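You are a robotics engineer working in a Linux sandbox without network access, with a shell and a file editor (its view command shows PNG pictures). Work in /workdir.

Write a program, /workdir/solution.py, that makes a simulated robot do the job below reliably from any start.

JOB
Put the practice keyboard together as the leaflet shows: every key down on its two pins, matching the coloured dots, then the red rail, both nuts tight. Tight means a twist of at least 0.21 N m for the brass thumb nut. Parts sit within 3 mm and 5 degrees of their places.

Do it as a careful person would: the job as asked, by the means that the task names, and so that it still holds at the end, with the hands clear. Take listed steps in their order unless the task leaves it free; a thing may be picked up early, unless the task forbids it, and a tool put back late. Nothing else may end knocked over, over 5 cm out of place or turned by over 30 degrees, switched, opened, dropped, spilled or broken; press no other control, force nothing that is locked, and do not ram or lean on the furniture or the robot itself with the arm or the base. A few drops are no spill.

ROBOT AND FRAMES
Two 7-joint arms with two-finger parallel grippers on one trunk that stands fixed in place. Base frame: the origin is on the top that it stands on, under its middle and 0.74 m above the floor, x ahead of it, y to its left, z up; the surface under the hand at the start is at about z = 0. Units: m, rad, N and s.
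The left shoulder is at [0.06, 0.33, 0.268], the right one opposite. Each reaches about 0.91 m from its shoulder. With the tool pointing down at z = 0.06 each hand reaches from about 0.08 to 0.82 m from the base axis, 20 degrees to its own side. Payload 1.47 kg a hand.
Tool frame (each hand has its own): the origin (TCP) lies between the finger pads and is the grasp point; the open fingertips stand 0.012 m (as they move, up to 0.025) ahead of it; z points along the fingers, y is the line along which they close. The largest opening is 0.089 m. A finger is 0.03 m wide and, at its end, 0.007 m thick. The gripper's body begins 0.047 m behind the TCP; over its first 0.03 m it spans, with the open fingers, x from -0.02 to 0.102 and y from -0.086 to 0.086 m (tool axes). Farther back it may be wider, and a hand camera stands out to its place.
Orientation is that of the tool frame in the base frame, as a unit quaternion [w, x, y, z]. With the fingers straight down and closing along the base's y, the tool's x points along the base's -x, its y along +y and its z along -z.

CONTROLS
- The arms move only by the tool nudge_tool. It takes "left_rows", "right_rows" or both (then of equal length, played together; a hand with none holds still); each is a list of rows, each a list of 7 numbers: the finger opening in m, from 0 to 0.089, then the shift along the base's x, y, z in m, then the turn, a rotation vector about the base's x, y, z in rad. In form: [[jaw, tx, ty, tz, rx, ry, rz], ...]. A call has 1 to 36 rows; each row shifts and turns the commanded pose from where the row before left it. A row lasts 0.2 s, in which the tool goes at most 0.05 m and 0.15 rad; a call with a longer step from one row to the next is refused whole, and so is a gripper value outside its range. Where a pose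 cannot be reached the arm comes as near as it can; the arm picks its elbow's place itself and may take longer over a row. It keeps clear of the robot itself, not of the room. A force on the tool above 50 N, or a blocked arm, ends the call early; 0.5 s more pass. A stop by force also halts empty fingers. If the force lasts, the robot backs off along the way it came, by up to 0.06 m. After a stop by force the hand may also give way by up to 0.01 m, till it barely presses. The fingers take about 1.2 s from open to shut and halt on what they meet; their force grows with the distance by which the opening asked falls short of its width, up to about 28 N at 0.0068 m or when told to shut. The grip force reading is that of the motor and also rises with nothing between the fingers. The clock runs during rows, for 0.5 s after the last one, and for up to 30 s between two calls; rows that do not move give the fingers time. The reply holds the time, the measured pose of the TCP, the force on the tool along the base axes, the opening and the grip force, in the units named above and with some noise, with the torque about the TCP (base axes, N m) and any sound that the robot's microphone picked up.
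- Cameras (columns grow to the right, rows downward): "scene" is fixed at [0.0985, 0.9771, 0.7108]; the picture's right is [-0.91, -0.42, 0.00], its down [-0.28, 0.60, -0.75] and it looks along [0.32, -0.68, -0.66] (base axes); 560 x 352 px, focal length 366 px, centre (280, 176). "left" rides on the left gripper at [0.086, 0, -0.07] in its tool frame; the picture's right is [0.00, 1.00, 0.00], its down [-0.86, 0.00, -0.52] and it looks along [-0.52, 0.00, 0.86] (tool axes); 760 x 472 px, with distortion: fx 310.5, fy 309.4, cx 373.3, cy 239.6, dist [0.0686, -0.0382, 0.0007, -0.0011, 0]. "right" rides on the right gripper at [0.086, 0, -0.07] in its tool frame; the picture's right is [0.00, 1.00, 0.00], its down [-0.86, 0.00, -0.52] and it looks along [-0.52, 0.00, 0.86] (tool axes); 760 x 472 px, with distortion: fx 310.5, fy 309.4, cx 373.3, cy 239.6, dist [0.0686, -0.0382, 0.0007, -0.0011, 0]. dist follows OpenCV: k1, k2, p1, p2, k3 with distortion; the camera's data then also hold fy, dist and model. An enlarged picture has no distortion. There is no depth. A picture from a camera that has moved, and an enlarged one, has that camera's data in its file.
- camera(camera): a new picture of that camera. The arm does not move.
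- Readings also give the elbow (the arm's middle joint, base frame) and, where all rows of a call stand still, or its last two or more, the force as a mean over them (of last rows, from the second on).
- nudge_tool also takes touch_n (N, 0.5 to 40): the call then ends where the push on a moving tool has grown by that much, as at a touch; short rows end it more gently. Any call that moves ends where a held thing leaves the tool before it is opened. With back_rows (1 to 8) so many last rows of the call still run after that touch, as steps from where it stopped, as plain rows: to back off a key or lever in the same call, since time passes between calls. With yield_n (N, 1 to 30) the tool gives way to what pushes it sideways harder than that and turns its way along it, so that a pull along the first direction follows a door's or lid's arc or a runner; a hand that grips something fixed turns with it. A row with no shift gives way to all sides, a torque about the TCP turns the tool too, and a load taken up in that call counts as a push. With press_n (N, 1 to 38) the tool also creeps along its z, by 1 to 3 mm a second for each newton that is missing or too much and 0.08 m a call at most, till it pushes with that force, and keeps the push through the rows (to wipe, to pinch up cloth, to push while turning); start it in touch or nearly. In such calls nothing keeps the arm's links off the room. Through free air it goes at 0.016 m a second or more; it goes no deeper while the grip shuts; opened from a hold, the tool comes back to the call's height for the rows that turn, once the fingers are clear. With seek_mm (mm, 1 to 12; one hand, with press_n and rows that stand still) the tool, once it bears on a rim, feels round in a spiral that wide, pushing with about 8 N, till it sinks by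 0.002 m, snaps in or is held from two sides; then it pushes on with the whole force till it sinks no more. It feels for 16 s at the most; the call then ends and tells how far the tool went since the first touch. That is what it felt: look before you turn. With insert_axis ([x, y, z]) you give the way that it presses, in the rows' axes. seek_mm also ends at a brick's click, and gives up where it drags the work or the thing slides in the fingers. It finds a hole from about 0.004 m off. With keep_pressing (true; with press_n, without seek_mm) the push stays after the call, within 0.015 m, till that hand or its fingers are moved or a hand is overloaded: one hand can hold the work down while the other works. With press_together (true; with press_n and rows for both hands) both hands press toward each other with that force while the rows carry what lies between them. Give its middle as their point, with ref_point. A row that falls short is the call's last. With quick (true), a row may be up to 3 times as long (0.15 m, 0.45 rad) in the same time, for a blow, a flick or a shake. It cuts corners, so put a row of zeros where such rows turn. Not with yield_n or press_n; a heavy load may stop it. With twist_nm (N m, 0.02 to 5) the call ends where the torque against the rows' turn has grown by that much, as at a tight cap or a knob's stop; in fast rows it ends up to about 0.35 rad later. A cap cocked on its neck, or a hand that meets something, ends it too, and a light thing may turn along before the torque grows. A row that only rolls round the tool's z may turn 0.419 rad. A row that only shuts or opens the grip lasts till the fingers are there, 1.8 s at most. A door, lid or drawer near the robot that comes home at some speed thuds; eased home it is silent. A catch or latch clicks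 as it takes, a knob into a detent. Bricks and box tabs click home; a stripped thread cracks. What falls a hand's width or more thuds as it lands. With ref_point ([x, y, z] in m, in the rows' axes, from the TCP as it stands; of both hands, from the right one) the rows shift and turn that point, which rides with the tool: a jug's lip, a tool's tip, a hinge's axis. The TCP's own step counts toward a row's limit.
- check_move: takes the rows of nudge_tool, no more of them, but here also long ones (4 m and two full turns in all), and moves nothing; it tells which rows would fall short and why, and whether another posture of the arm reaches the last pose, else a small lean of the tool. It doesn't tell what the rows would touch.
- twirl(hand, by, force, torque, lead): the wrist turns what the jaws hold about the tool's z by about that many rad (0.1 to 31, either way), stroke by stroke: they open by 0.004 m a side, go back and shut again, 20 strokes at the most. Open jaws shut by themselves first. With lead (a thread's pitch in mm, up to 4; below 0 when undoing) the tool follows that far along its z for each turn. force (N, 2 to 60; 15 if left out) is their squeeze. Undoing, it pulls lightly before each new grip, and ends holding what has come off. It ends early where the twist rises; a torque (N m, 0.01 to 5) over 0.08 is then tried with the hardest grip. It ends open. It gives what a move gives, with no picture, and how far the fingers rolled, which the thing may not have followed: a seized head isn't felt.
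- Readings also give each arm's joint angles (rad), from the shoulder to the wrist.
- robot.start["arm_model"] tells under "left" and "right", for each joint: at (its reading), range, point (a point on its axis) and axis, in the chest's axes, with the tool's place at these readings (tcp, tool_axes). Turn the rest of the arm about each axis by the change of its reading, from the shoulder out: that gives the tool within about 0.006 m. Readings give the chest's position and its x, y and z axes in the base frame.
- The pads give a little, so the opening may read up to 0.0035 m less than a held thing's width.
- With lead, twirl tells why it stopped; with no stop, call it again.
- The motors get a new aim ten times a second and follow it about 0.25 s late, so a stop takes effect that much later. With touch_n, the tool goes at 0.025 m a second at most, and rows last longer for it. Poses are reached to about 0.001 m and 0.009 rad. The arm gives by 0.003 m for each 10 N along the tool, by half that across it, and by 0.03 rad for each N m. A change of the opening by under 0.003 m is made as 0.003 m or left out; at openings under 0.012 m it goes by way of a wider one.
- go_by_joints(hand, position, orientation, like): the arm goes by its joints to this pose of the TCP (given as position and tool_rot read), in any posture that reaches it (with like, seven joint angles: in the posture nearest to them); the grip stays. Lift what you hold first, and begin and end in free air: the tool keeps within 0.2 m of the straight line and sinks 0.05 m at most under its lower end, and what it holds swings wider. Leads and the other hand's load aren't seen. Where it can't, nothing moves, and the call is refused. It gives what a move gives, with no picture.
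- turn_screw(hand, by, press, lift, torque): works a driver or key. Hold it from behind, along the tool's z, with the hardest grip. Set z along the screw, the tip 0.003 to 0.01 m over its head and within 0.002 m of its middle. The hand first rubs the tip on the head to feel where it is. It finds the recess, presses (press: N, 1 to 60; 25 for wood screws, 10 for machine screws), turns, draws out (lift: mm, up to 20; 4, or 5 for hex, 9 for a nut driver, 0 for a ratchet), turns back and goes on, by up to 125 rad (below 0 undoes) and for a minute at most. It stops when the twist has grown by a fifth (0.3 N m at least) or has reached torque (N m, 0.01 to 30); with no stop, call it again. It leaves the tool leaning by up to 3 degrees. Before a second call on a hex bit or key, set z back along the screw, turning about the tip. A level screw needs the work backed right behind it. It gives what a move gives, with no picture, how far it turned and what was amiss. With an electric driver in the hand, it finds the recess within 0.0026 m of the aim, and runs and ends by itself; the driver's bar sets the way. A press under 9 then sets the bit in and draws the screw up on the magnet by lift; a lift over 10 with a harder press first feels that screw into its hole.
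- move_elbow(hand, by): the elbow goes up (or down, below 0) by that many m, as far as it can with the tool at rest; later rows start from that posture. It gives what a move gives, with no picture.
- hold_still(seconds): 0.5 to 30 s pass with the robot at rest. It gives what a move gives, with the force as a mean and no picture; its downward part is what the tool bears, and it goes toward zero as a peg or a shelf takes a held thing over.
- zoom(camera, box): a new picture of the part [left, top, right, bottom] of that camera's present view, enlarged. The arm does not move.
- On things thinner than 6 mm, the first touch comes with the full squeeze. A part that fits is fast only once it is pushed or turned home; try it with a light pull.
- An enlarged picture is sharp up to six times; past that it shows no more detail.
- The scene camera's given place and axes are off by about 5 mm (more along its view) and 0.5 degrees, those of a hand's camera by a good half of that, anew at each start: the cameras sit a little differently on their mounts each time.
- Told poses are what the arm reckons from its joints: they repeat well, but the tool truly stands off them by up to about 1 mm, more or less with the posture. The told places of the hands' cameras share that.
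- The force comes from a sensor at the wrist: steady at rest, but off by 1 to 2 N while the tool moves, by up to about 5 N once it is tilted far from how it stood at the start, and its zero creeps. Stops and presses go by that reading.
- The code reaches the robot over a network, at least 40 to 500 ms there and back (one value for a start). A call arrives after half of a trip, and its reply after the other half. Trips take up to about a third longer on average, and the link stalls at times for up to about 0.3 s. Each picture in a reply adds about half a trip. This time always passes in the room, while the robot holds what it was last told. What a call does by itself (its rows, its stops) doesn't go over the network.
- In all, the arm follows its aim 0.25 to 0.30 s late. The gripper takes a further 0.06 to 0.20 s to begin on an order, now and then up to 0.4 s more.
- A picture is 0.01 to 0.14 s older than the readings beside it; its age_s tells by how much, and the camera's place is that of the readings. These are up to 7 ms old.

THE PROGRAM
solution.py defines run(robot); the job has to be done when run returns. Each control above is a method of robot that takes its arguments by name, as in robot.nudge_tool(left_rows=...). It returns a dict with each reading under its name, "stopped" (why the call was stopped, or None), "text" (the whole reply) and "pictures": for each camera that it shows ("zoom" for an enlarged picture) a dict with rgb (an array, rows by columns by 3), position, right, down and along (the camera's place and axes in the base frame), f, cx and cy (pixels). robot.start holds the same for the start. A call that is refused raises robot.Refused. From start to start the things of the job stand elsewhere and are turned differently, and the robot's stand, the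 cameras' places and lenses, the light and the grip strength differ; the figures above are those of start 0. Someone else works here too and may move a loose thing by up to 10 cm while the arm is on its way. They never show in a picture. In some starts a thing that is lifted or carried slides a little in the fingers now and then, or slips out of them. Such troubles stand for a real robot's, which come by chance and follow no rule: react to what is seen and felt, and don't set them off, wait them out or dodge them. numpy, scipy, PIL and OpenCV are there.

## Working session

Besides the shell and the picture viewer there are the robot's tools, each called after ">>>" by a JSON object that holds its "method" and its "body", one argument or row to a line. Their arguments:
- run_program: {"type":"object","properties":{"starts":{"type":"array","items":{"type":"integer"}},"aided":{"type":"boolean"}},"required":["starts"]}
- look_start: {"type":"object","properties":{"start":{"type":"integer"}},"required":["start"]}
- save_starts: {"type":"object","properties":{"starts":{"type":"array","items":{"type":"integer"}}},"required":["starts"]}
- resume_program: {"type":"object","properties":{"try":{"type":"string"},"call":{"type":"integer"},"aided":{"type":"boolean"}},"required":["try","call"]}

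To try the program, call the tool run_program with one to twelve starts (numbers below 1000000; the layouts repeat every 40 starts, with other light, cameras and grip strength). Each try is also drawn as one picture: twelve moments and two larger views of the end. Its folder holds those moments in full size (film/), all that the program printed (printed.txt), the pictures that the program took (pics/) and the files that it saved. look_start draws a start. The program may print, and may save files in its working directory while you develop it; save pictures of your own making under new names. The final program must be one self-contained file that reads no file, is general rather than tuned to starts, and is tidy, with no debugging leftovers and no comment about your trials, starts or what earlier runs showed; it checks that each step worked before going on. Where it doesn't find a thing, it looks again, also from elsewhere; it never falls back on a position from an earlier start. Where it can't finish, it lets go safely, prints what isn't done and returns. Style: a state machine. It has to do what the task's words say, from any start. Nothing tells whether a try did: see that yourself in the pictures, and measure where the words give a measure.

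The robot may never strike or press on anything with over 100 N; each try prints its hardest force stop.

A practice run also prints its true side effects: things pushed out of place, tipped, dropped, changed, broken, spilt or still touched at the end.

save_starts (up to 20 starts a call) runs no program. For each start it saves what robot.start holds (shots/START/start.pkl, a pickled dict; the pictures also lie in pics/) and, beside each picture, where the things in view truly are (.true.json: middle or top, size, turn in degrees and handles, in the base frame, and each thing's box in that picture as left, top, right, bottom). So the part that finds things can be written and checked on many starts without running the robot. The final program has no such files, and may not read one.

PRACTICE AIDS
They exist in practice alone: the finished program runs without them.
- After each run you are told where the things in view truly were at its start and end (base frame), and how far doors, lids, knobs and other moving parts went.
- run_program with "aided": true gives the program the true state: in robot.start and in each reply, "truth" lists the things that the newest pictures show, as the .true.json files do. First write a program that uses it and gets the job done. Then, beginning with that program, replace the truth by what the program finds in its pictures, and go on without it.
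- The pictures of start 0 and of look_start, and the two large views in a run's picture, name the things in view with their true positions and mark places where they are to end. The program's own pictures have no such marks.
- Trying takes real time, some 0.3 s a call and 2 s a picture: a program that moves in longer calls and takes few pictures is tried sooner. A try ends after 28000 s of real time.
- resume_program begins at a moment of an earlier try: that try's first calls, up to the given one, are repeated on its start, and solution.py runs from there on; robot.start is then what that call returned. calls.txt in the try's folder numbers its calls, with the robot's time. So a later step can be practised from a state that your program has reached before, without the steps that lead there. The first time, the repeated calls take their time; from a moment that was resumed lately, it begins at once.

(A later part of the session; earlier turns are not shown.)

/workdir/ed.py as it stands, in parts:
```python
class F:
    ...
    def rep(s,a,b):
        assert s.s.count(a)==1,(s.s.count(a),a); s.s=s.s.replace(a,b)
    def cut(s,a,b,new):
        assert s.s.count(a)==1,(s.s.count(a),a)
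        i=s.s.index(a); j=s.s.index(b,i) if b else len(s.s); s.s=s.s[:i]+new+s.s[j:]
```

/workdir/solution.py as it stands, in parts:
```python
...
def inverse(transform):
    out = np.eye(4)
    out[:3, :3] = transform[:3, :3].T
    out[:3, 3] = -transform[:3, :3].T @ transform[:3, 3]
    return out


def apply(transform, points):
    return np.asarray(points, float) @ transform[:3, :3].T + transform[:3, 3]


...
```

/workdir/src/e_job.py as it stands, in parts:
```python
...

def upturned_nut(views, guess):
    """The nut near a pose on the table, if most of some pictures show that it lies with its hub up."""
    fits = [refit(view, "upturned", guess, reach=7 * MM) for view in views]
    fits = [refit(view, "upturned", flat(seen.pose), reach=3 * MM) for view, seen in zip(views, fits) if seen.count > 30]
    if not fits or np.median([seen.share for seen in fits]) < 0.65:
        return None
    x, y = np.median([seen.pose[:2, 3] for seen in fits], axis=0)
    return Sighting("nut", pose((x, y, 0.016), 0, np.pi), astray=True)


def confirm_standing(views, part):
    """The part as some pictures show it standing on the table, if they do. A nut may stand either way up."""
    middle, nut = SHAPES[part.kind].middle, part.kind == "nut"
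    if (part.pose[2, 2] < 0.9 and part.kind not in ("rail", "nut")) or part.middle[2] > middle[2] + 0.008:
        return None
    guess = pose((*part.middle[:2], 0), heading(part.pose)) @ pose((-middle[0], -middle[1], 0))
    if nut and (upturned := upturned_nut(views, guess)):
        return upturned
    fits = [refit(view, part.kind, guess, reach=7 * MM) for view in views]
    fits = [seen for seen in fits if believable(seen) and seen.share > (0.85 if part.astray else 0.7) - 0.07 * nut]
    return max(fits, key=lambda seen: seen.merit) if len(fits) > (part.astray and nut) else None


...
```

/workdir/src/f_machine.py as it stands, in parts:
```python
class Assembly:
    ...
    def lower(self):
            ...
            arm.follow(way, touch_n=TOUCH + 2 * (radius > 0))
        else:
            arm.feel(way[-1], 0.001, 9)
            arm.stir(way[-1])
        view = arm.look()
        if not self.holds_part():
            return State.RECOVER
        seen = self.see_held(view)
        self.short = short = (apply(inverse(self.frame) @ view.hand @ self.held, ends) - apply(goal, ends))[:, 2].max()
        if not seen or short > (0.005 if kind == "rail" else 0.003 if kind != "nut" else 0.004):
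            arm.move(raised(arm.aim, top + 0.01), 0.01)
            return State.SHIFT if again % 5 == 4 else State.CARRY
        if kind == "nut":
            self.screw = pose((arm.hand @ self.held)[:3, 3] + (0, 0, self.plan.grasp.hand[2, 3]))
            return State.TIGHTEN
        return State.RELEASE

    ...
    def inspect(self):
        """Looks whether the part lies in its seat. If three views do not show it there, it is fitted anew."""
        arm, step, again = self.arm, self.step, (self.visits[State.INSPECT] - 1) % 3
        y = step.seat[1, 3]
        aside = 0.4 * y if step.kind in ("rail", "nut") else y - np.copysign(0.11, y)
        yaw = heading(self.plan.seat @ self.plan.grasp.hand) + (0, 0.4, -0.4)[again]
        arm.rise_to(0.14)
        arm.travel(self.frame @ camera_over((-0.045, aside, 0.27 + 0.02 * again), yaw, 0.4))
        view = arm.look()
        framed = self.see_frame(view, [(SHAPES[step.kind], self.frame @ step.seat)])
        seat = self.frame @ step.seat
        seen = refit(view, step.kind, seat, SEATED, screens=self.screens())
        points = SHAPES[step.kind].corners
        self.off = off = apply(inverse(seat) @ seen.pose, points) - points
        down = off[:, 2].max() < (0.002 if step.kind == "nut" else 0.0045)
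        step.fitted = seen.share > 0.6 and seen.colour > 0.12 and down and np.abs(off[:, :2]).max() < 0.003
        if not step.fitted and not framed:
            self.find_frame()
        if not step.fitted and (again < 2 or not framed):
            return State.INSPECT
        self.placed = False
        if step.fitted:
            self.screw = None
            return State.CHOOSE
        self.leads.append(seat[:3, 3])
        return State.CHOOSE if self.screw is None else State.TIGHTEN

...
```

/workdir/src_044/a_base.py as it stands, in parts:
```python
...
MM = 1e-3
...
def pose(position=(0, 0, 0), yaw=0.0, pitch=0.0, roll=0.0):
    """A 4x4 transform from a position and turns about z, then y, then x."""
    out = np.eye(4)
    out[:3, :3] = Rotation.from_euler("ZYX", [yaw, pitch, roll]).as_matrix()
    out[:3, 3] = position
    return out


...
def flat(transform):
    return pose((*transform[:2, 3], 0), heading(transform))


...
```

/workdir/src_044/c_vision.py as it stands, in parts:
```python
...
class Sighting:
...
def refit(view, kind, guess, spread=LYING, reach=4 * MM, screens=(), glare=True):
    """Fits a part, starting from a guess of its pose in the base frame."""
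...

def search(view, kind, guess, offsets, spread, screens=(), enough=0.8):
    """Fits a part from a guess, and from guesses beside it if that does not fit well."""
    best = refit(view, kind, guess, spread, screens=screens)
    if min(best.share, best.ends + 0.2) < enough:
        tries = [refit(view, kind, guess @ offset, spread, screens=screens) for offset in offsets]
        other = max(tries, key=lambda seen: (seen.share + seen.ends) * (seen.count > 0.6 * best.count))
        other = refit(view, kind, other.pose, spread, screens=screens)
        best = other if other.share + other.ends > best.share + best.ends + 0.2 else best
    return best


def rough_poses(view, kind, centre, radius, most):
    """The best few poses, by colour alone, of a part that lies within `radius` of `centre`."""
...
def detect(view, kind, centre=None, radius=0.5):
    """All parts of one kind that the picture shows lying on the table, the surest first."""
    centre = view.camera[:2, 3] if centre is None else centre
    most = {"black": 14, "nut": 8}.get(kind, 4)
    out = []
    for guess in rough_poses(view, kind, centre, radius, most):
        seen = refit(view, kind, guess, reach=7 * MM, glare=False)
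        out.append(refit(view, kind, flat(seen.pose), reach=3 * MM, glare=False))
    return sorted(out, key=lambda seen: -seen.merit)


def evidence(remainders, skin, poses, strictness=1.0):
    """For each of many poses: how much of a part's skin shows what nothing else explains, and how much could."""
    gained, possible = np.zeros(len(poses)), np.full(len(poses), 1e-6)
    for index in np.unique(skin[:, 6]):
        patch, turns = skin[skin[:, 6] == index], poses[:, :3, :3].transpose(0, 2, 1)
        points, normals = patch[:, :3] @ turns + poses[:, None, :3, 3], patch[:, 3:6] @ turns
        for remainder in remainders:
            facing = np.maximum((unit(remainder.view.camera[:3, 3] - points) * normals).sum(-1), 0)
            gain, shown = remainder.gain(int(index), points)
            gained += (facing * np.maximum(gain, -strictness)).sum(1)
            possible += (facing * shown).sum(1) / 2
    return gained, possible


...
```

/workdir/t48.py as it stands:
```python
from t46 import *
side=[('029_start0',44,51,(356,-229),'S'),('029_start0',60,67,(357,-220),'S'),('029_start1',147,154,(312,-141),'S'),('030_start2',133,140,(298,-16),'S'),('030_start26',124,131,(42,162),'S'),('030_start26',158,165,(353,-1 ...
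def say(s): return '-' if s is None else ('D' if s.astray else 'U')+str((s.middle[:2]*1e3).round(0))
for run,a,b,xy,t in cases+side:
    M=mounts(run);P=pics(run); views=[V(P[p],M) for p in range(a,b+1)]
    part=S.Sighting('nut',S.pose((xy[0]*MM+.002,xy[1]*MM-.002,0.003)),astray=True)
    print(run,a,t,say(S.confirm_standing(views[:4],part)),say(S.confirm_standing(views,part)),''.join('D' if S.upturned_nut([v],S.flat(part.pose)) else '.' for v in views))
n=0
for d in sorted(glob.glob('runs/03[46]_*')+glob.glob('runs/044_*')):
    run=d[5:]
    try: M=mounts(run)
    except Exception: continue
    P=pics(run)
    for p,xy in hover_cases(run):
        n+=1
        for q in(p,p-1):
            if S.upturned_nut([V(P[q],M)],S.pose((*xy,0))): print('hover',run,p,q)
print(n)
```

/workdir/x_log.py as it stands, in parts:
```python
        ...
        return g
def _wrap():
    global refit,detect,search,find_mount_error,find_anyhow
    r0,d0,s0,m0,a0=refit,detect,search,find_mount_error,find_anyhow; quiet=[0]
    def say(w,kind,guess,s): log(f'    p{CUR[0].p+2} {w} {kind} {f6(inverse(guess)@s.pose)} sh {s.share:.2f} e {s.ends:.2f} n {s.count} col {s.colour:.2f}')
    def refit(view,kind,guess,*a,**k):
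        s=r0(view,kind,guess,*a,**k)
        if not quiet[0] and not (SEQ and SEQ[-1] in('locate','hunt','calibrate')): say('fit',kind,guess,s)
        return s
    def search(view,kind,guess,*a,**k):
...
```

View /workdir/v/a.png

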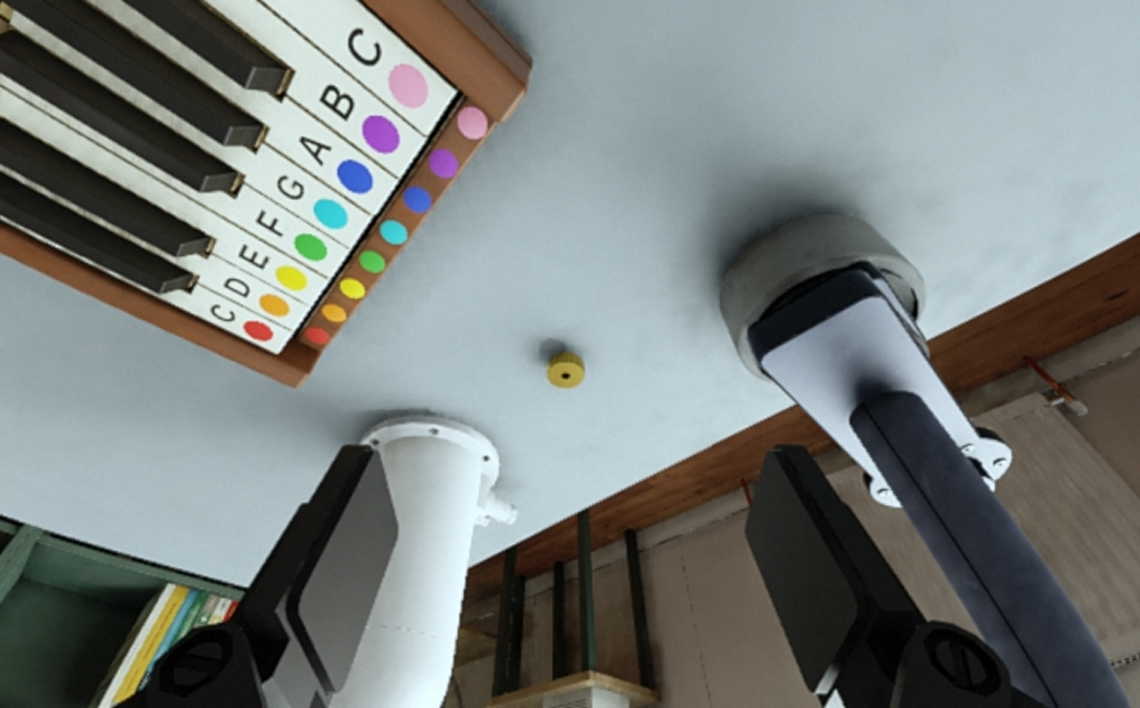

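```bash
cd /workdir && cat > e1.py <<'E'
from ed import F
with F('src/e_job.py') as f:
    f.cut('def upturned_nut(views, guess):','def confirm_standing','''def upturned_nut(views, guess):
    """The nut near a pose on the table, if some pictures show that it lies with its hub up."""
    pairs = [[fit_flat(view, kind, guess) for kind in ("upturned", "nut")] for view in views]
    rows = [(over.share, upright.share, *over.pose[:2, 3]) for over, upright in pairs if over.count > 30]
    share, upright_share, x, y = np.median(rows or np.zeros((1, 4)), axis=0)
    if share < max(0.65, upright_share - 0.15):
        return None
    return Sighting("nut", pose((x, y, 0.016), 0, np.pi), astray=True)


''')
with F('src/c_vision.py') as f:
    f.cut('''    out = []
    for guess in rough_poses(view, kind, centre, radius, most):''','def evidence','''    fits = [fit_flat(view, kind, guess) for guess in rough_poses(view, kind, centre, radius, most)]
    return sorted(fits, key=lambda seen: -seen.merit)


''')
    f.rep('''def search(view, kind, guess, offsets''','''def fit_flat(view, kind, guess):
    """Fits a part that lies on the table, from a rough guess."""
    seen = refit(view, kind, guess, reach=7 * MM, glare=False)
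    return refit(view, kind, flat(seen.pose), reach=3 * MM, glare=False)


def search(view, kind, guess, offsets''')
E
python3 e1.py; sed -i 's/^def _wrap():/def _wrap():/' x_log.py; python3 dev.py x_log.py; python3 t48.py | awk '{print $1,$3,$4,$6,$7,$8,$9,$10}' | column -t | tail -34
```

```text
bash: column: command not found
```

```bash
cd /workdir && grep -v '~ check' runs/044_start78/log.txt | grep -v '^    p[0-9]* \(search\|fit\) \(dots\|frame\)' | awk '/thumb nut 2/{f=1} f' | sed -n 1,60p | cut -c1-170 | sed 's/elbow z.*//'; cat mkresume.py
```

```text
locate call 654 t 1352.6 thumb nut 2 left 
    p151 detect nut [94.6 22.0 -0.0 | 0 0 0] 1.00 44 0.38
    plan nut left cost 1.89 open 0.0394 w 0.0274 along 0.000 roll 0 q 0 left 0  [103.  22.  31.] [180. -30.   0.] SHIFT
grasp call 657 t 1357.9 thumb nut 2 left 
    F [ 1.4  0.4 -0.8] [-0.05  0.29  0.03] w 0.0275 held [-0.0 0.0 0.0 | 0 0 0]  SHIFT
shift call 661 t 1371.4 thumb nut 2 left 
      ! 664 nudge_tool stopped in row 6 (left hand): the held thing left the tool ['heard: thud'] [0.37 0.02 0.15]
recover call 664 t 1375.6 thumb nut 2 left 
choose call 667 t 1379.3 thumb nut 2 left 
hunt call 667 t 1379.3 thumb nut 2 left 
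    p155 anyhow nut [253.  65.   9.] az -111 tilt 173 0.83 179
      ~ joints [ 0.4 -0.9 -0.8  2.  -0.6  1.8 -2.2]
    p159 anyhow nut [254.  64.  10.] az 17 tilt 166 0.79 309
      ? truth nut [0.472, 0.3, 0.079] 57.0 0
    missing {} astray ['nut']
choose call 687 t 1420.0 thumb nut 2 right 
      ~ joints [ 0.4 -0.9 -0.8  2.  -0.6  1.8 -2.2]
    plan nut left cost 5.07 open 0.0454 w 0.0274 along 0.000 roll 0 q 0 left 114  [254.  61.  30.] [ 67. -30.   0.] SHIFT
grasp call 693 t 1448.0 thumb nut 2 left 
      ~ miss left [-1.2 4.4 0.3 | 5 3 1] [-9.3  4.4  1.9]
    F [-9.3  4.4  1.9] [-0.48 -0.03 -0.01] w 0.0281 held [0.0 0.0 0.0 | 0 0 0]  SHIFT
shift call 697 t 1463.7 thumb nut 2 left 
      ! 701 nudge_tool stopped in row 26 (left hand): the force on the tool changed by as much as was asked [] [0.36 0.01 0.03]
    F [-2.1  5.2  0.5] [-0.57 -0.18 -0.61] w 0.0339 held   CHOOSE
choose call 703 t 1479.0 thumb nut 2 left 
hunt call 704 t 1480.4 thumb nut 2 left 
    p163 anyhow nut [353.   4.  13.] az 88 tilt 149 0.90 204
      ? truth nut [0.472, 0.3, 0.079] 57.0 0
    missing {} astray []
choose call 712 t 1491.1 thumb nut 2 left 
    plan nut left cost 0.50 open 0.0394 w 0.0274 along 0.000 roll 0 q 0 left 0  [353.   7.  30.] [66. -0.  0.] 
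locate call 712 t 1491.1 thumb nut 2 left 
    p164 detect nut [352.3 5.0 0.0 | 0 -0 -0] 0.98 44 0.95
    plan nut left cost 0.50 open 0.0394 w 0.0274 along 0.000 roll 0 q 0 left 0  [352.   5.  30.] [67. -0. -0.] 
grasp call 714 t 1505.1 thumb nut 2 left 
    p165 fit nut [0.8 -0.2 -0.0 | -0 -0 0] sh 0.95 e 0.90 n 44 col 0.95
    F [-0.3  1.4 -0.4] [-0.21 -0.04 -0.01] w 0.0281 held [0.0 0.0 0.0 | 0 0 0]  CARRY
carry call 719 t 1519.5 thumb nut 2 left 
    p166 search nut [-0.7 0.4 -0.1 | -0 -3 -0] sh 0.94 e 0.92 n 35 col 0.98
    F [ 0.2  0.5 -1.7] [-0.12  0.02 -0.03] w 0.0281 held [-0.7 0.4 -0.1 | -0 -3 -0]  LOWER
lower call 722 t 1522.9 thumb nut 2 left 
    p167 search nut [0.2 0.2 -0.1 | -0 -5 -0] sh 0.97 e 1.00 n 35 col 0.97
      ! 725 nudge_tool stopped in row 10 (left hand): the force on the tool changed by as much as was asked [] [0.47 0.09 0.11]
    p168 search nut [-0.4 0.1 -0.3 | -0 -7 -0] sh 0.97 e 1.00 n 35 col 0.98
    F [ 0.1  0.5 -0.2] [-0.25 -0.06 -0.02] w 0.0281 held [-0.9 0.7 -0.5 | -0 -14 -0] short 1.8 TIGHTEN
tighten call 726 t 1528.5 thumb nut 2 left 
      ! 798 nudge_tool stopped in row 20 (left hand): the torque grew by the amount asked [] [0.48 0.09 0.1 ]
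      ! 802 nudge_tool stopped in row 3 (left hand): the torque grew by the amount asked [] [0.47 0.09 0.1 ]
    F [-0.9  2.3 -0.8] [-0.23 -0.02 -0.12] w 0.0267 held   RELEASE
    pushes 4 4 7 3 2 2 2 3 2 2 3 2 2 1 3 2 2 1 2
release call 802 t 1735.5 thumb nut 2 left 
inspect call 804 t 1738.1 thumb nut 2 left 
    p169 fit nut [0.2 0.2 -2.7 | 0 0 -0] sh 0.86 e 0.85 n 44 col 0.63
    off [0.24 0.16] -2.7 -2.7 CHOOSE
choose call 806 t 1739.8 thumb nut 2 left 
finish call 806 t 1739.8 thumb nut 2 left 
      ~ joints [ 0.4 -0.9 -0.8  2.  -0.6  1.8 -2.2]
"""python3 mkresume.py RUN CALL [extra.py] : solution.py that goes on from a saved state"""
import sys,pickle,zlib,base64,os,subprocess,numpy as np
run,call=sys.argv[1:3]; st=int(run.split('start')[1])%40
f=f'runs/{run}/state{call}.z'
if os.path.exists(f): H=pickle.loads(zlib.decompress(open(f,'rb').read()))
else:
    H=pickle.load(open(f'runs/{run}/hunt{call}.pkl','rb')); F=H['foreign']; field=np.zeros_like(F); field[:104,50:290]=True
    H=dict(loose=[(k,p,.9,.9,100,.9,a) for k,p,a in H['loose']],frame=H['frame'],leads=[H['lead']],fit=H['fit'],foreign=F,viewed=np.ones_like(F),bare=~F,field=field,unfound={},arm='right',mount=H['mount'])
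s0=pickle.load(open(f'shots/{st}/start.pkl','rb')); H['model']={k:s0[k] for k in('arm_model','chest position')}
blob=base64.b64encode(zlib.compress(pickle.dumps(H))).decode()
open('x_tmp.py','w').write(open('x_log.py').read()+(open(sys.argv[3]).read() if len(sys.argv)>3 else '')+f'''
import pickle,zlib,base64
def run(robot):
    H=pickle.loads(zlib.decompress(base64.b64decode("{blob}")))
    r=Counting(robot); r.start=dict(robot.hold_still(seconds=.5),**H['model']); CUR.append(r); A=Assembly(r); CUR.append(A); t=time.time()
    A.frame,A.leads,A.foreign,A.viewed,A.bare,A.field,A.unfound=H['frame'],H['leads'],H['foreign'],H['viewed'],H['bare'],H['field'],Counter(H['unfound'])
    A.foreign=A.foreign&~within(TABLE_CELLS[..., :2], (0, -0.35), (0.25, 0.35))
    A.loose=[Sighting(*x) for x in H['loose']]
    for s,f in zip(A.steps,H['fit']): s.fitted=f
    for a in A.arms:
        a.mount_error,a.calibrated=H['mount'][a.name],True
        if a.name==H['arm']: A.arm=a
    first=[1]; o=A.orient
    A.orient=lambda: State.CHOOSE if first and first.pop() else o()
    A.run()
    print('fitted',sum(s.fitted for s in A.steps),{{k[:4]:v for k,v in Counter(SEQ).items()}},f'real {{time.time()-t:.0f}} cpu {{time.process_time():.0f}}')
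''')
subprocess.run(['python3','dev.py','x_tmp.py'])
```

```bash
cd /workdir && python3 t48.py | sed 's/\[[^]]*\]//g' | paste - - ; python3 mkresume.py 044_start79 500
```

```text
030_start2 125 D D D DDDDDDDD	030_start26 150 D D D DDDDDDDD
034_start50 126 D D D DDDDDDDD	034_start60 113 D D D DDDDDDDD
036_start56 131 D D D D.DDDDDD	036_start56 139 D D D DDDDDDDD
036_start68 147 D D D DD.DDDDD	036_start68 189 ? D D .DDDDDDD
044_start79 122 D D D DDDDD	029_start0 36 U U U ........
029_start0 52 U U U ........	029_start1 30 U U U ........
029_start1 139 U? U U ........	030_start2 141 U U U ....
030_start26 132 U U U ....	030_start26 166 U U U ....
034_start50 113 U U U ....	034_start50 142 U U U ....
034_start60 121 U U U ....	036_start56 155 U U U ....
029_start0 44 S - - ........	029_start0 60 S - - ........
029_start1 147 S - - ........	030_start2 133 S - - ........
030_start26 124 S - - ........	030_start26 158 S - - DD......
034_start50 134 S - - ........	036_start56 147 S - - ..D.....
hover 044_start79 127 127	hover 044_start79 127 126
64	
```

>>> {"method": "resume_program", "body": {
  "try": "044_start79",
  "call": 500,
  "aided": true
}}

```text
start 79: the program ran to its end; ended at 1421 s after 156 calls; force stops 0; side effects: none; picture: runs/045_start79/film.png
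truly, at the start (base frame, m): key frame middle [0.413, 0.092, 0.042], turned -92.0 degrees; white c key middle [0.264, -0.217, 0.011], turned -88.0 degrees; white d key middle [0.373, 0.333, 0.011], turned -88.0 degrees; white e key middle [0.399, -0.061, 0.011], turned -89.0 degrees; white f key middle [0.325, -0.269, 0.011], turned -93.0 degrees; white g key middle [0.369, 0.242, 0.011], turned -92.0 degrees; white a key middle [0.348, -0.164, 0.011], turned -85.0 degrees; white b key middle [0.274, 0.568, 0.011], turned 77.0 degrees; white top c key middle [0.389, 0.416, 0.011], turned -88.0 degrees; black key middle [0.416, 0.287, 0.017], turned -90.0 degrees; black key middle [0.416, 0.373, 0.017], turned -90.0 degrees; black key middle [0.416, 0.458, 0.017], turned -90.0 degrees; black key middle [0.485, -0.11, 0.017], turned 85.0 degrees; black key middle [0.324, -0.382, 0.017], turned 73.0 degrees; key stop rail middle [0.197, 0.075, 0.007], turned -80.0 degrees; brass thumb nut middle [0.121, 0.123, 0.008], turned -89.0 degrees
truly, at the end (base frame, m): key frame middle [0.413, 0.091, 0.042], turned -92.0 degrees; white c key middle [0.422, 0.173, 0.042], turned -92.0 degrees; white d key middle [0.421, 0.15, 0.042], turned -92.0 degrees; white e key middle [0.421, 0.127, 0.042], turned -92.0 degrees; white f key middle [0.42, 0.103, 0.042], turned -92.0 degrees; white g key middle [0.418, 0.079, 0.042], turned -92.0 degrees; white a key middle [0.418, 0.056, 0.042], turned -92.0 degrees; white b key middle [0.417, 0.032, 0.042], turned -92.0 degrees; white top c key middle [0.416, 0.009, 0.042], turned -92.0 degrees; black key middle [0.446, 0.163, 0.048], turned -92.0 degrees; black key middle [0.446, 0.135, 0.048], turned -92.0 degrees; black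 key middle [0.443, 0.094, 0.048], turned -92.0 degrees; black key middle [0.442, 0.067, 0.048], turned -92.0 degrees; black key middle [0.443, 0.04, 0.048], turned -92.0 degrees; key stop rail middle [0.493, 0.088, 0.064], turned -92.0 degrees; brass thumb nut middle [0.489, -0.016, 0.079], turned 28.0 degrees
fitted 16 {'choo': 5, 'hunt': 2, 'gras': 2, 'shif': 1, 'loca': 1, 'carr': 1, 'lowe': 1, 'tigh': 1, 'rele': 1, 'insp': 1, 'fini': 1} real 1403 cpu 31
```

```bash
cd /workdir; grep -v '~ check' runs/045_start79/log.txt | grep -v '^    p[0-9]* \(search\|fit\) \(dots\|frame\)' | cut -c1-170 | sed 's/elbow z.*//'
```

```text
choose call 0 t 0 white key C left 
hunt call 0 t 0 thumb nut 2 left 
      ~ joints [ 0.4 -0.9 -0.8  2.  -0.6  1.8 -2.2]
      ? tilted 3 brass thumb nut [0.225, 0.195, 0.008] -156.0 180
    p6 anyhow nut [225. 196.   7.] az -109 tilt 179 0.96 219
      ? truth nut [0.225, 0.195, 0.008] -156.0 180
    missing {} astray ['nut']
choose call 20 t 1056.4 thumb nut 2 right 
      ~ joints [ 0.6 -0.6 -0.2  2.2 -0.1  1.6 -2.5]
      ~ joints [ 0.4 -0.9 -0.8  2.  -0.6  1.8 -2.2]
    plan nut left cost 5.47 open 0.0454 w 0.0274 along 0.000 roll 0 q 0 left 106  [227. 196.  31.] [-158.  -30.    0.] SHIFT
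grasp call 26 t 1073.5 thumb nut 2 left 
    F [-0.4  0.2  0.7] [ 0.02 -0.15  0.05] w 0.0264 held [0.0 0.0 -0.0 | 0 0 0]  SHIFT
shift call 30 t 1089.2 thumb nut 2 left 
      ! 34 nudge_tool stopped in row 28 (left hand): the force on the tool changed by as much as was asked [] [ 0.39 -0.1   0.03]
    F [-0.3 -0.5  0.6] [0.02 0.   0.07] w 0.032 held   CHOOSE
choose call 36 t 1104.3 thumb nut 2 left 
hunt call 37 t 1106.6 thumb nut 2 left 
      ~ joints [ 0.4 -0.9 -0.8  2.  -0.6  1.8 -2.2]
    p14 anyhow nut [389. -98.   7.] az -56 tilt 3 0.95 223
      ? truth nut [0.389, -0.098, 0.008] 38.0 0
    missing {} astray []
choose call 49 t 1130.5 thumb nut 2 right 
    plan nut right cost 0.55 open 0.0394 w 0.0274 along 0.000 roll 0 q 0 left 0  [388. -98.  30.] [-101.   -0.    0.] 
locate call 49 t 1130.5 thumb nut 2 right 
    p15 detect nut [388.5 -97.6 0.0 | -0 -0 -0] 0.93 44 0.82
    plan nut right cost 0.55 open 0.0394 w 0.0274 along 0.000 roll 0 q 0 left 0  [388. -98.  30.] [-90.  -0.   0.] 
grasp call 51 t 1146.8 thumb nut 2 right 
    p16 fit upturned [-0.4 -4.1 0.0 | -0 -0 -0] sh 0.36 e 0.32 n 56 col 0.90
    p16 fit upturned [-0.0 0.0 0.0 | -0 -0 -0] sh 0.36 e 0.32 n 56 col 0.90
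    p16 fit nut [-0.6 -0.3 -0.0 | 0 -0 0] sh 0.93 e 0.85 n 44 col 0.93
    p16 fit nut [-0.0 0.0 -0.0 | 0 -0 0] sh 0.93 e 0.85 n 44 col 0.93
    p16 fit nut [-0.6 -0.3 -0.0 | 0 -0 0] sh 0.93 e 0.85 n 44 col 0.93
    F [-0.1 -0.9 -0.4] [ 0.17 -0.01  0.  ] w 0.028 held [0.0 0.0 0.0 | 0 0 0]  CARRY
carry call 56 t 1163.0 thumb nut 2 right 
    p17 search nut [-0.5 -0.2 -0.1 | 0 5 -0] sh 1.00 e 1.00 n 34 col 0.97
    F [ 0.4 -0.7 -1.7] [0.18 0.06 0.02] w 0.028 held [-0.5 -0.2 -0.1 | 0 5 -0]  LOWER
lower call 59 t 1166.1 thumb nut 2 right 
    p18 search nut [0.5 -0.1 -0.2 | 0 5 -0] sh 0.97 e 1.00 n 34 col 0.97
    p19 search nut [-0.4 0.2 -0.4 | 0 0 0] sh 1.00 e 1.00 n 34 col 0.97
    F [-2.6 -3.2  2.4] [0.08 0.03 0.  ] w 0.028 held [-0.5 -0.1 -0.7 | 0 10 -0] short 0.8 TIGHTEN
tighten call 63 t 1171.5 thumb nut 2 right 
      ! 135 nudge_tool stopped in row 6 (right hand): the torque grew by the amount asked [] [ 0.49 -0.01  0.1 ]
      ! 143 nudge_tool stopped in row 2 (right hand): the torque grew by the amount asked [] [ 0.49 -0.01  0.1 ]
      ! 147 nudge_tool stopped in row 2 (right hand): the torque grew by the amount asked [] [ 0.49 -0.01  0.1 ]
    F [ 0.7 -0.1 -0.8] [0.01 0.02 0.05] w 0.0268 held   RELEASE
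    pushes 6 4 4 3 0 0 0 1 2 1 4 0 1 0 2 0 0 0 0 0 1
release call 147 t 1405.5 thumb nut 2 right 
inspect call 149 t 1408.4 thumb nut 2 right 
    p20 fit nut [-0.3 -0.1 0.1 | 0 -4 0] sh 0.91 e 0.85 n 44 col 0.98
    off [0.35 0.06] 0.0 0.2 CHOOSE
choose call 151 t 1412.3 thumb nut 2 right 
finish call 151 t 1412.3 thumb nut 2 right 
      ~ joints [ 0.4 -0.9 -0.8  2.  -0.6  1.8 -2.2]
```

```bash
cd /workdir && cat dev.py | head -30; cat src/a_base.py; sed -n 148,246p src/b_shapes.py
```

```text
import glob,sys,json,pickle,types,numpy as np,cv2
def build(extra=''):
    return ''.join(open(f).read() for f in sorted(glob.glob('/workdir/src/[a-y]_*.py')))+extra
S=types.ModuleType('S'); sys.modules['S']=S; exec(compile(build(),'sol','exec'),S.__dict__)
def loadpic(f):
    if f.endswith('.pkl'): return pickle.load(open(f,'rb'))
    p=json.load(open(f[:-4]+'.json')); p['rgb']=cv2.imread(f)[...,::-1].copy(); return p
def view(f,opening=.0888,mount=np.zeros(6)):
    p=loadpic(f); T=np.eye(4); T[:3,:3]=S.Rotation.from_matrix(np.array([p['right'],p['down'],p['along']]).T).as_matrix(); T[:3,3]=p['position']
    COH=S.pose((-0.086,0,0.07),pitch=-0.545)@np.array([[0,1,0,0],[1,0,0,0],[0,0,-1,0],[0,0,0,1]],float)
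    return S.View(p,T@S.inverse(COH),opening,np.array(mount,float))
def f6(T): v=S.step_between(np.eye(4),T); return "["+" ".join(f"{x*1e3:.2f}" for x in v[:3])+" | "+" ".join(f"{x*1e3:.1f}" for x in v[3:])+"]"
def pics(run): return sorted(glob.glob(f'/workdir/runs/{run}/pics/*.png'),key=lambda f:(int(f.split('/')[-1].split('_')[0]),f))
def draw(view,items,scale=2,mask=False):
    im=cv2.resize(np.clip(view.rgb,0,255).astype(np.uint8)[...,::-1],None,fx=scale,fy=scale,interpolation=cv2.INTER_CUBIC)
    if mask:
        m=cv2.resize(view.clear.astype(np.uint8),None,fx=scale,fy=scale,interpolation=cv2.INTER_NEAREST)==0; im[m]=im[m]//2+np.array([0,0,90],np.uint8)
    for kind,P in items:
        rim,at,*_=S.edge_candidates(view,S.SHAPES[kind],S.inverse(view.camera)@P,.001,[])
        for u,v in at: cv2.circle(im,(int(((u+.5)*scale-.5)*16),int(((v+.5)*scale-.5)*16)),16,(255,0,255),-1,cv2.LINE_AA,4)
    return im
if __name__=='__main__':
    open('/workdir/solution.py','w').write(build(open(sys.argv[1]).read() if len(sys.argv)>1 else ''))
"""Assembles the practice keyboard: white keys, black keys, stop rail, thumb nuts.

Parts are located by fitting their outlines to the hand cameras' pictures. Each
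one is measured again in the fingers, in the same picture as the frame, before
it is lowered on its pins. `Assembly` at the end of the file is the state machine.
"""
import itertools
from collections import Counter
from contextlib import suppress
from dataclasses import dataclass
from enum import Enum, auto
from functools import lru_cache

import cv2
import numpy as np
from scipy import ndimage
from scipy.optimize import least_squares
from scipy.spatial.transform import Rotation

MM = 1e-3


# ---------------------------------------------------------------- poses

def pose(position=(0, 0, 0), yaw=0.0, pitch=0.0, roll=0.0):
    """A 4x4 transform from a position and turns about z, then y, then x."""
    out = np.eye(4)
    out[:3, :3] = Rotation.from_euler("ZYX", [yaw, pitch, roll]).as_matrix()
    out[:3, 3] = position
    return out


def twists(sixes):
    """4x4 transforms from rows of a shift and a rotation vector."""
    out = np.tile(np.eye(4), (len(sixes), 1, 1))
    out[:, :3, :3] = Rotation.from_rotvec(sixes[:, 3:6]).as_matrix()
    out[:, :3, 3] = sixes[:, :3]
    return out


def twist(six):
    return twists(np.array([six], float))[0]


def inverse(transform):
    out = np.eye(4)
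    out[:3, :3] = transform[:3, :3].T
    out[:3, 3] = -transform[:3, :3].T @ transform[:3, 3]
    return out


def apply(transform, points):
    return np.asarray(points, float) @ transform[:3, :3].T + transform[:3, 3]


def heading(transform):
    """The direction of a pose's x axis, seen from above."""
    return float(np.arctan2(transform[1, 0], transform[0, 0]))


def raised(transform, height):
    return pose((0, 0, height)) @ transform


def flat(transform):
    return pose((*transform[:2, 3], 0), heading(transform))


def apart(a, b):
    """The distance of two poses, seen from above."""
    return np.linalg.norm(a[:2, 3] - b[:2, 3])


def wrap(angle):
    return (angle + np.pi) % (2 * np.pi) - np.pi


def unit(vectors):
    return vectors / np.maximum(np.linalg.norm(vectors, axis=-1, keepdims=True), 1e-12)


# A "hand" pose is the tool's pose with x and z reversed: z points up the fingers,
# x from the camera's side to the far side, and the fingers close along y.
TOOL_TO_HAND = np.diag([-1.0, 1.0, -1.0, 1.0])


def fingertip(opening):
    """How far the fingertips stand below the TCP at this opening."""
    return float(np.interp(opening, [0, 0.02, 0.036, 0.06, 0.089], [0.025, 0.025, 0.0245, 0.021, 0.012]))

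PIN_TIPS = MM * np.array(grid(WHITE_FRONT_X, HEAD_Y, FRONT_TIP_Z) + grid(BLACK_FRONT_X, BLACK_Y, FRONT_TIP_Z)
                         + grid(WHITE_PIN_X, WHITE_Y, PIN_TIP_Z) + grid(BLACK_PIN_X, BLACK_Y, PIN_TIP_Z))
STUD_X, STUD_Y, STUD_TIP_Z = 82.0, 103.7, 83.0
WHEEL_RADIUS = 13.7


def dots_shape():
    """The row of coloured dots, which stays in sight when the keys are in."""
    shape = Shape()
    for y, colour in zip(HEAD_Y, COLOURS):
        shape.disc(DOTS_X, y, 35.3, 6.5, f"shaded {colour}")
        shape.mark(ring(2.5, 35.3, 4, (DOTS_X, y)), f"shaded {colour}")
    shape.mark(grid(DOTS_X, HEAD_Y[1:] + 11.75, 35), "white", expected=False)
    return shape


def frame_shape():
    shape = dots_shape()
    for x, ys in ((WHITE_FRONT_X, HEAD_Y), (BLACK_FRONT_X, BLACK_Y)):
        for y in ys:
            shape.disc(x, y, 19.3, 8.8, "green felt", 12)
    for x, ys in ((WHITE_PIN_X, WHITE_Y), (BLACK_PIN_X, BLACK_Y)):
        for y in ys:
            shape.disc(x, y, 29.5, 5.1, "red felt", 8)
    shape.box(-147, -132, -96, 96, 0, 35, "brown")
    shape.box(-132, 114, -96, 96, 0, 16, "brown")
    shape.box(7, 43, -96, 96, 16, 27, "any")
    shape.box(114, 136, -96, 96, 0, FELT_Z, "green felt")
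    for y in (-STUD_Y, STUD_Y):
        shape.box(STUD_X - 3, STUD_X + 3, y - 3, y + 3, CHEEK_Z, STUD_TIP_Z, "any")
    for y0, y1 in ((96, 113), (-113, -96)):
        shape.box(-150, -60, y0, y1, 0, 46, "brown")
        shape.box(-60, 150, y0, y1, 0, CHEEK_Z, "brown")
    shape.paint(-146, -133, -96, 96, 34, 36, "any")
    return shape


def key_tail(shape, x0, x1, half):
    """The bare wooden tail with the balance slot, which is a key's origin."""
    shape.top(x0, x1 - 0.3, 0.15 - half, half - 0.15, 20, "wood", skip=(3,))
    shape.top(-3.3, 3.3, -2.3, 2.3, 20, "any")
    shape.mark(grid(np.linspace(10, x1 - 5, 8), (-2.5, 2.5), 20), "wood")
    shape.mark(grid(x1 + 16, 0, 20), "wood", expected=False)
    shape.box(x0, x1, -half, half, 0, 20, "wood")
    for x in (x1 - 11, x1 - 25):
        shape.paint(x - 3, x + 3, -20, 20, 7, 13, "lead")
    shape.paint(-3, 3, -2.2, 2.2, -1, 21, "black")


def white_key_shape(index):
    shape = Shape()
    half, mid = WHITE_WIDTH[index] / 2, HEAD_Y[index] - WHITE_Y[index]
    low, high = mid - 11.15, mid + 11.15
    outline = [(-145, low), (-97, low), (-97, -half), (-10, -half), (-10, half), (-97, half), (-97, high), (-145, high)]
    shape.face([(x, y, 22) for x, y in outline], "white", 2 * half)
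    shape.disc(-131, mid, 22, 7.3, COLOURS[index])
    shape.mark(ring(3, 22, 4, (-131, mid)), COLOURS[index])
    shape.mark(grid(np.linspace(-92, -15, 6), (3.5 - half, half - 3.5), 22), "white")
    key_tail(shape, -10, 125, half)
    for side, y in ((1, high), (-1, low)):
        shape.flank(-97, 125, side * half, 0, 20, side, "wood")
        shape.flank(-145, -97, y, 0, 20, side, "wood")
    shape.box(-145, -97, low, high, 0, 22, "wood")
    shape.box(-97, -10, -half, half, 0, 22, "wood")
    shape.paint(-146, -10, -20, 20, 20.5, 23, "white")
    shape.paint(-137.5, -124.5, mid - 6.5, mid + 6.5, 21, 23, COLOURS[index])
    return shape


def black_key_shape():
    shape = Shape()
    half, crown = BLACK_WIDTH / 2, 5
    shape.top(-106, -27, -crown, crown, 34, "black")
    shape.mark(grid(np.linspace(-101, -32, 6), (-2, 2), 34), "black")
    key_tail(shape, -27, 108, half)
    for side in (1, -1):
        slope = [(-111, side * crown, 20), (-106, side * crown, 34), (-27, side * crown, 34), (-27, side * crown, 20)]
        shape.face(slope[::side], "black", 14)
        shape.flank(-111, 108, side * half, 0, 20, side, "wood")
    shape.box(-111, -27, -half, half, 0, 20, "wood")
    shape.box(-107, -27, -crown, crown, 20, 34, "black")
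    return shape


def rail_shape():
    shape = Shape()
    shape.top(-112.8, 112.8, -11, 11, 14, "rail")
    shape.mark(grid(np.linspace(-95, 95, 9), (-7, 7), 14), "rail")
    for end in (-1, 1):
        shape.mark(grid(107 * end, (-7.5, 7.5), 14), "rail")
    shape.mark(grid((-122, 122), 0, 14), "rail", expected=False)
    shape.mark(grid((-60, 0, 60), (-26, 26), 14), "rail", expected=False)
    for side in (1, -1):
        shape.disc(side * STUD_Y, 0, 14, 3.6, "any")
        shape.flank(-112.8, 112.8, side * 11, 0, 14, side, "rail")
    shape.box(-113, 113, -11, 11, 0, 14, "rail")
    for x in (-STUD_Y, STUD_Y):
        shape.paint(x - 3.2, x + 3.2, -3, 3, -1, 15, "black")
    return shape
```

```bash
cd /workdir && cat > e1.py <<'E'
from ed import F
with F('src/f_machine.py') as f:
    f.rep("self.short = short = ","short = ")
    f.rep("self.off = off = ","off = ")
with F('dev.py') as f:
    f.rep("""    return ''.join(open(f).read() for f in sorted(glob.glob('/workdir/src/[a-y]_*.py')))+extra""",
"""    s=''.join(open(f).read() for f in sorted(glob.glob('/workdir/src/[a-y]_*.py')))
    if extra:
        for a in("short = (apply(inverse(self.frame)","off = apply(inverse(seat)"):
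            assert s.count(a)==1,a; s=s.replace(a,'self.'+a.split()[0]+' = '+a)
    return s+extra""")
with F('x_log.py') as f:
    f.rep("if not quiet[0] and not (SEQ","if not quiet[0] and k.get('glare',True) and not (SEQ")
E
python3 e1.py; python3 dev.py; awk 'length>125' solution.py | wc -l; awk 'length>120' solution.py | wc -l; wc -l solution.py; python3 -m pyflakes solution.py 2>&1 | head; python3 dev.py x_log.py; cp -r src src_046
```

```text
1
16
2037 solution.py
python3.13: No module named pyflakes
```

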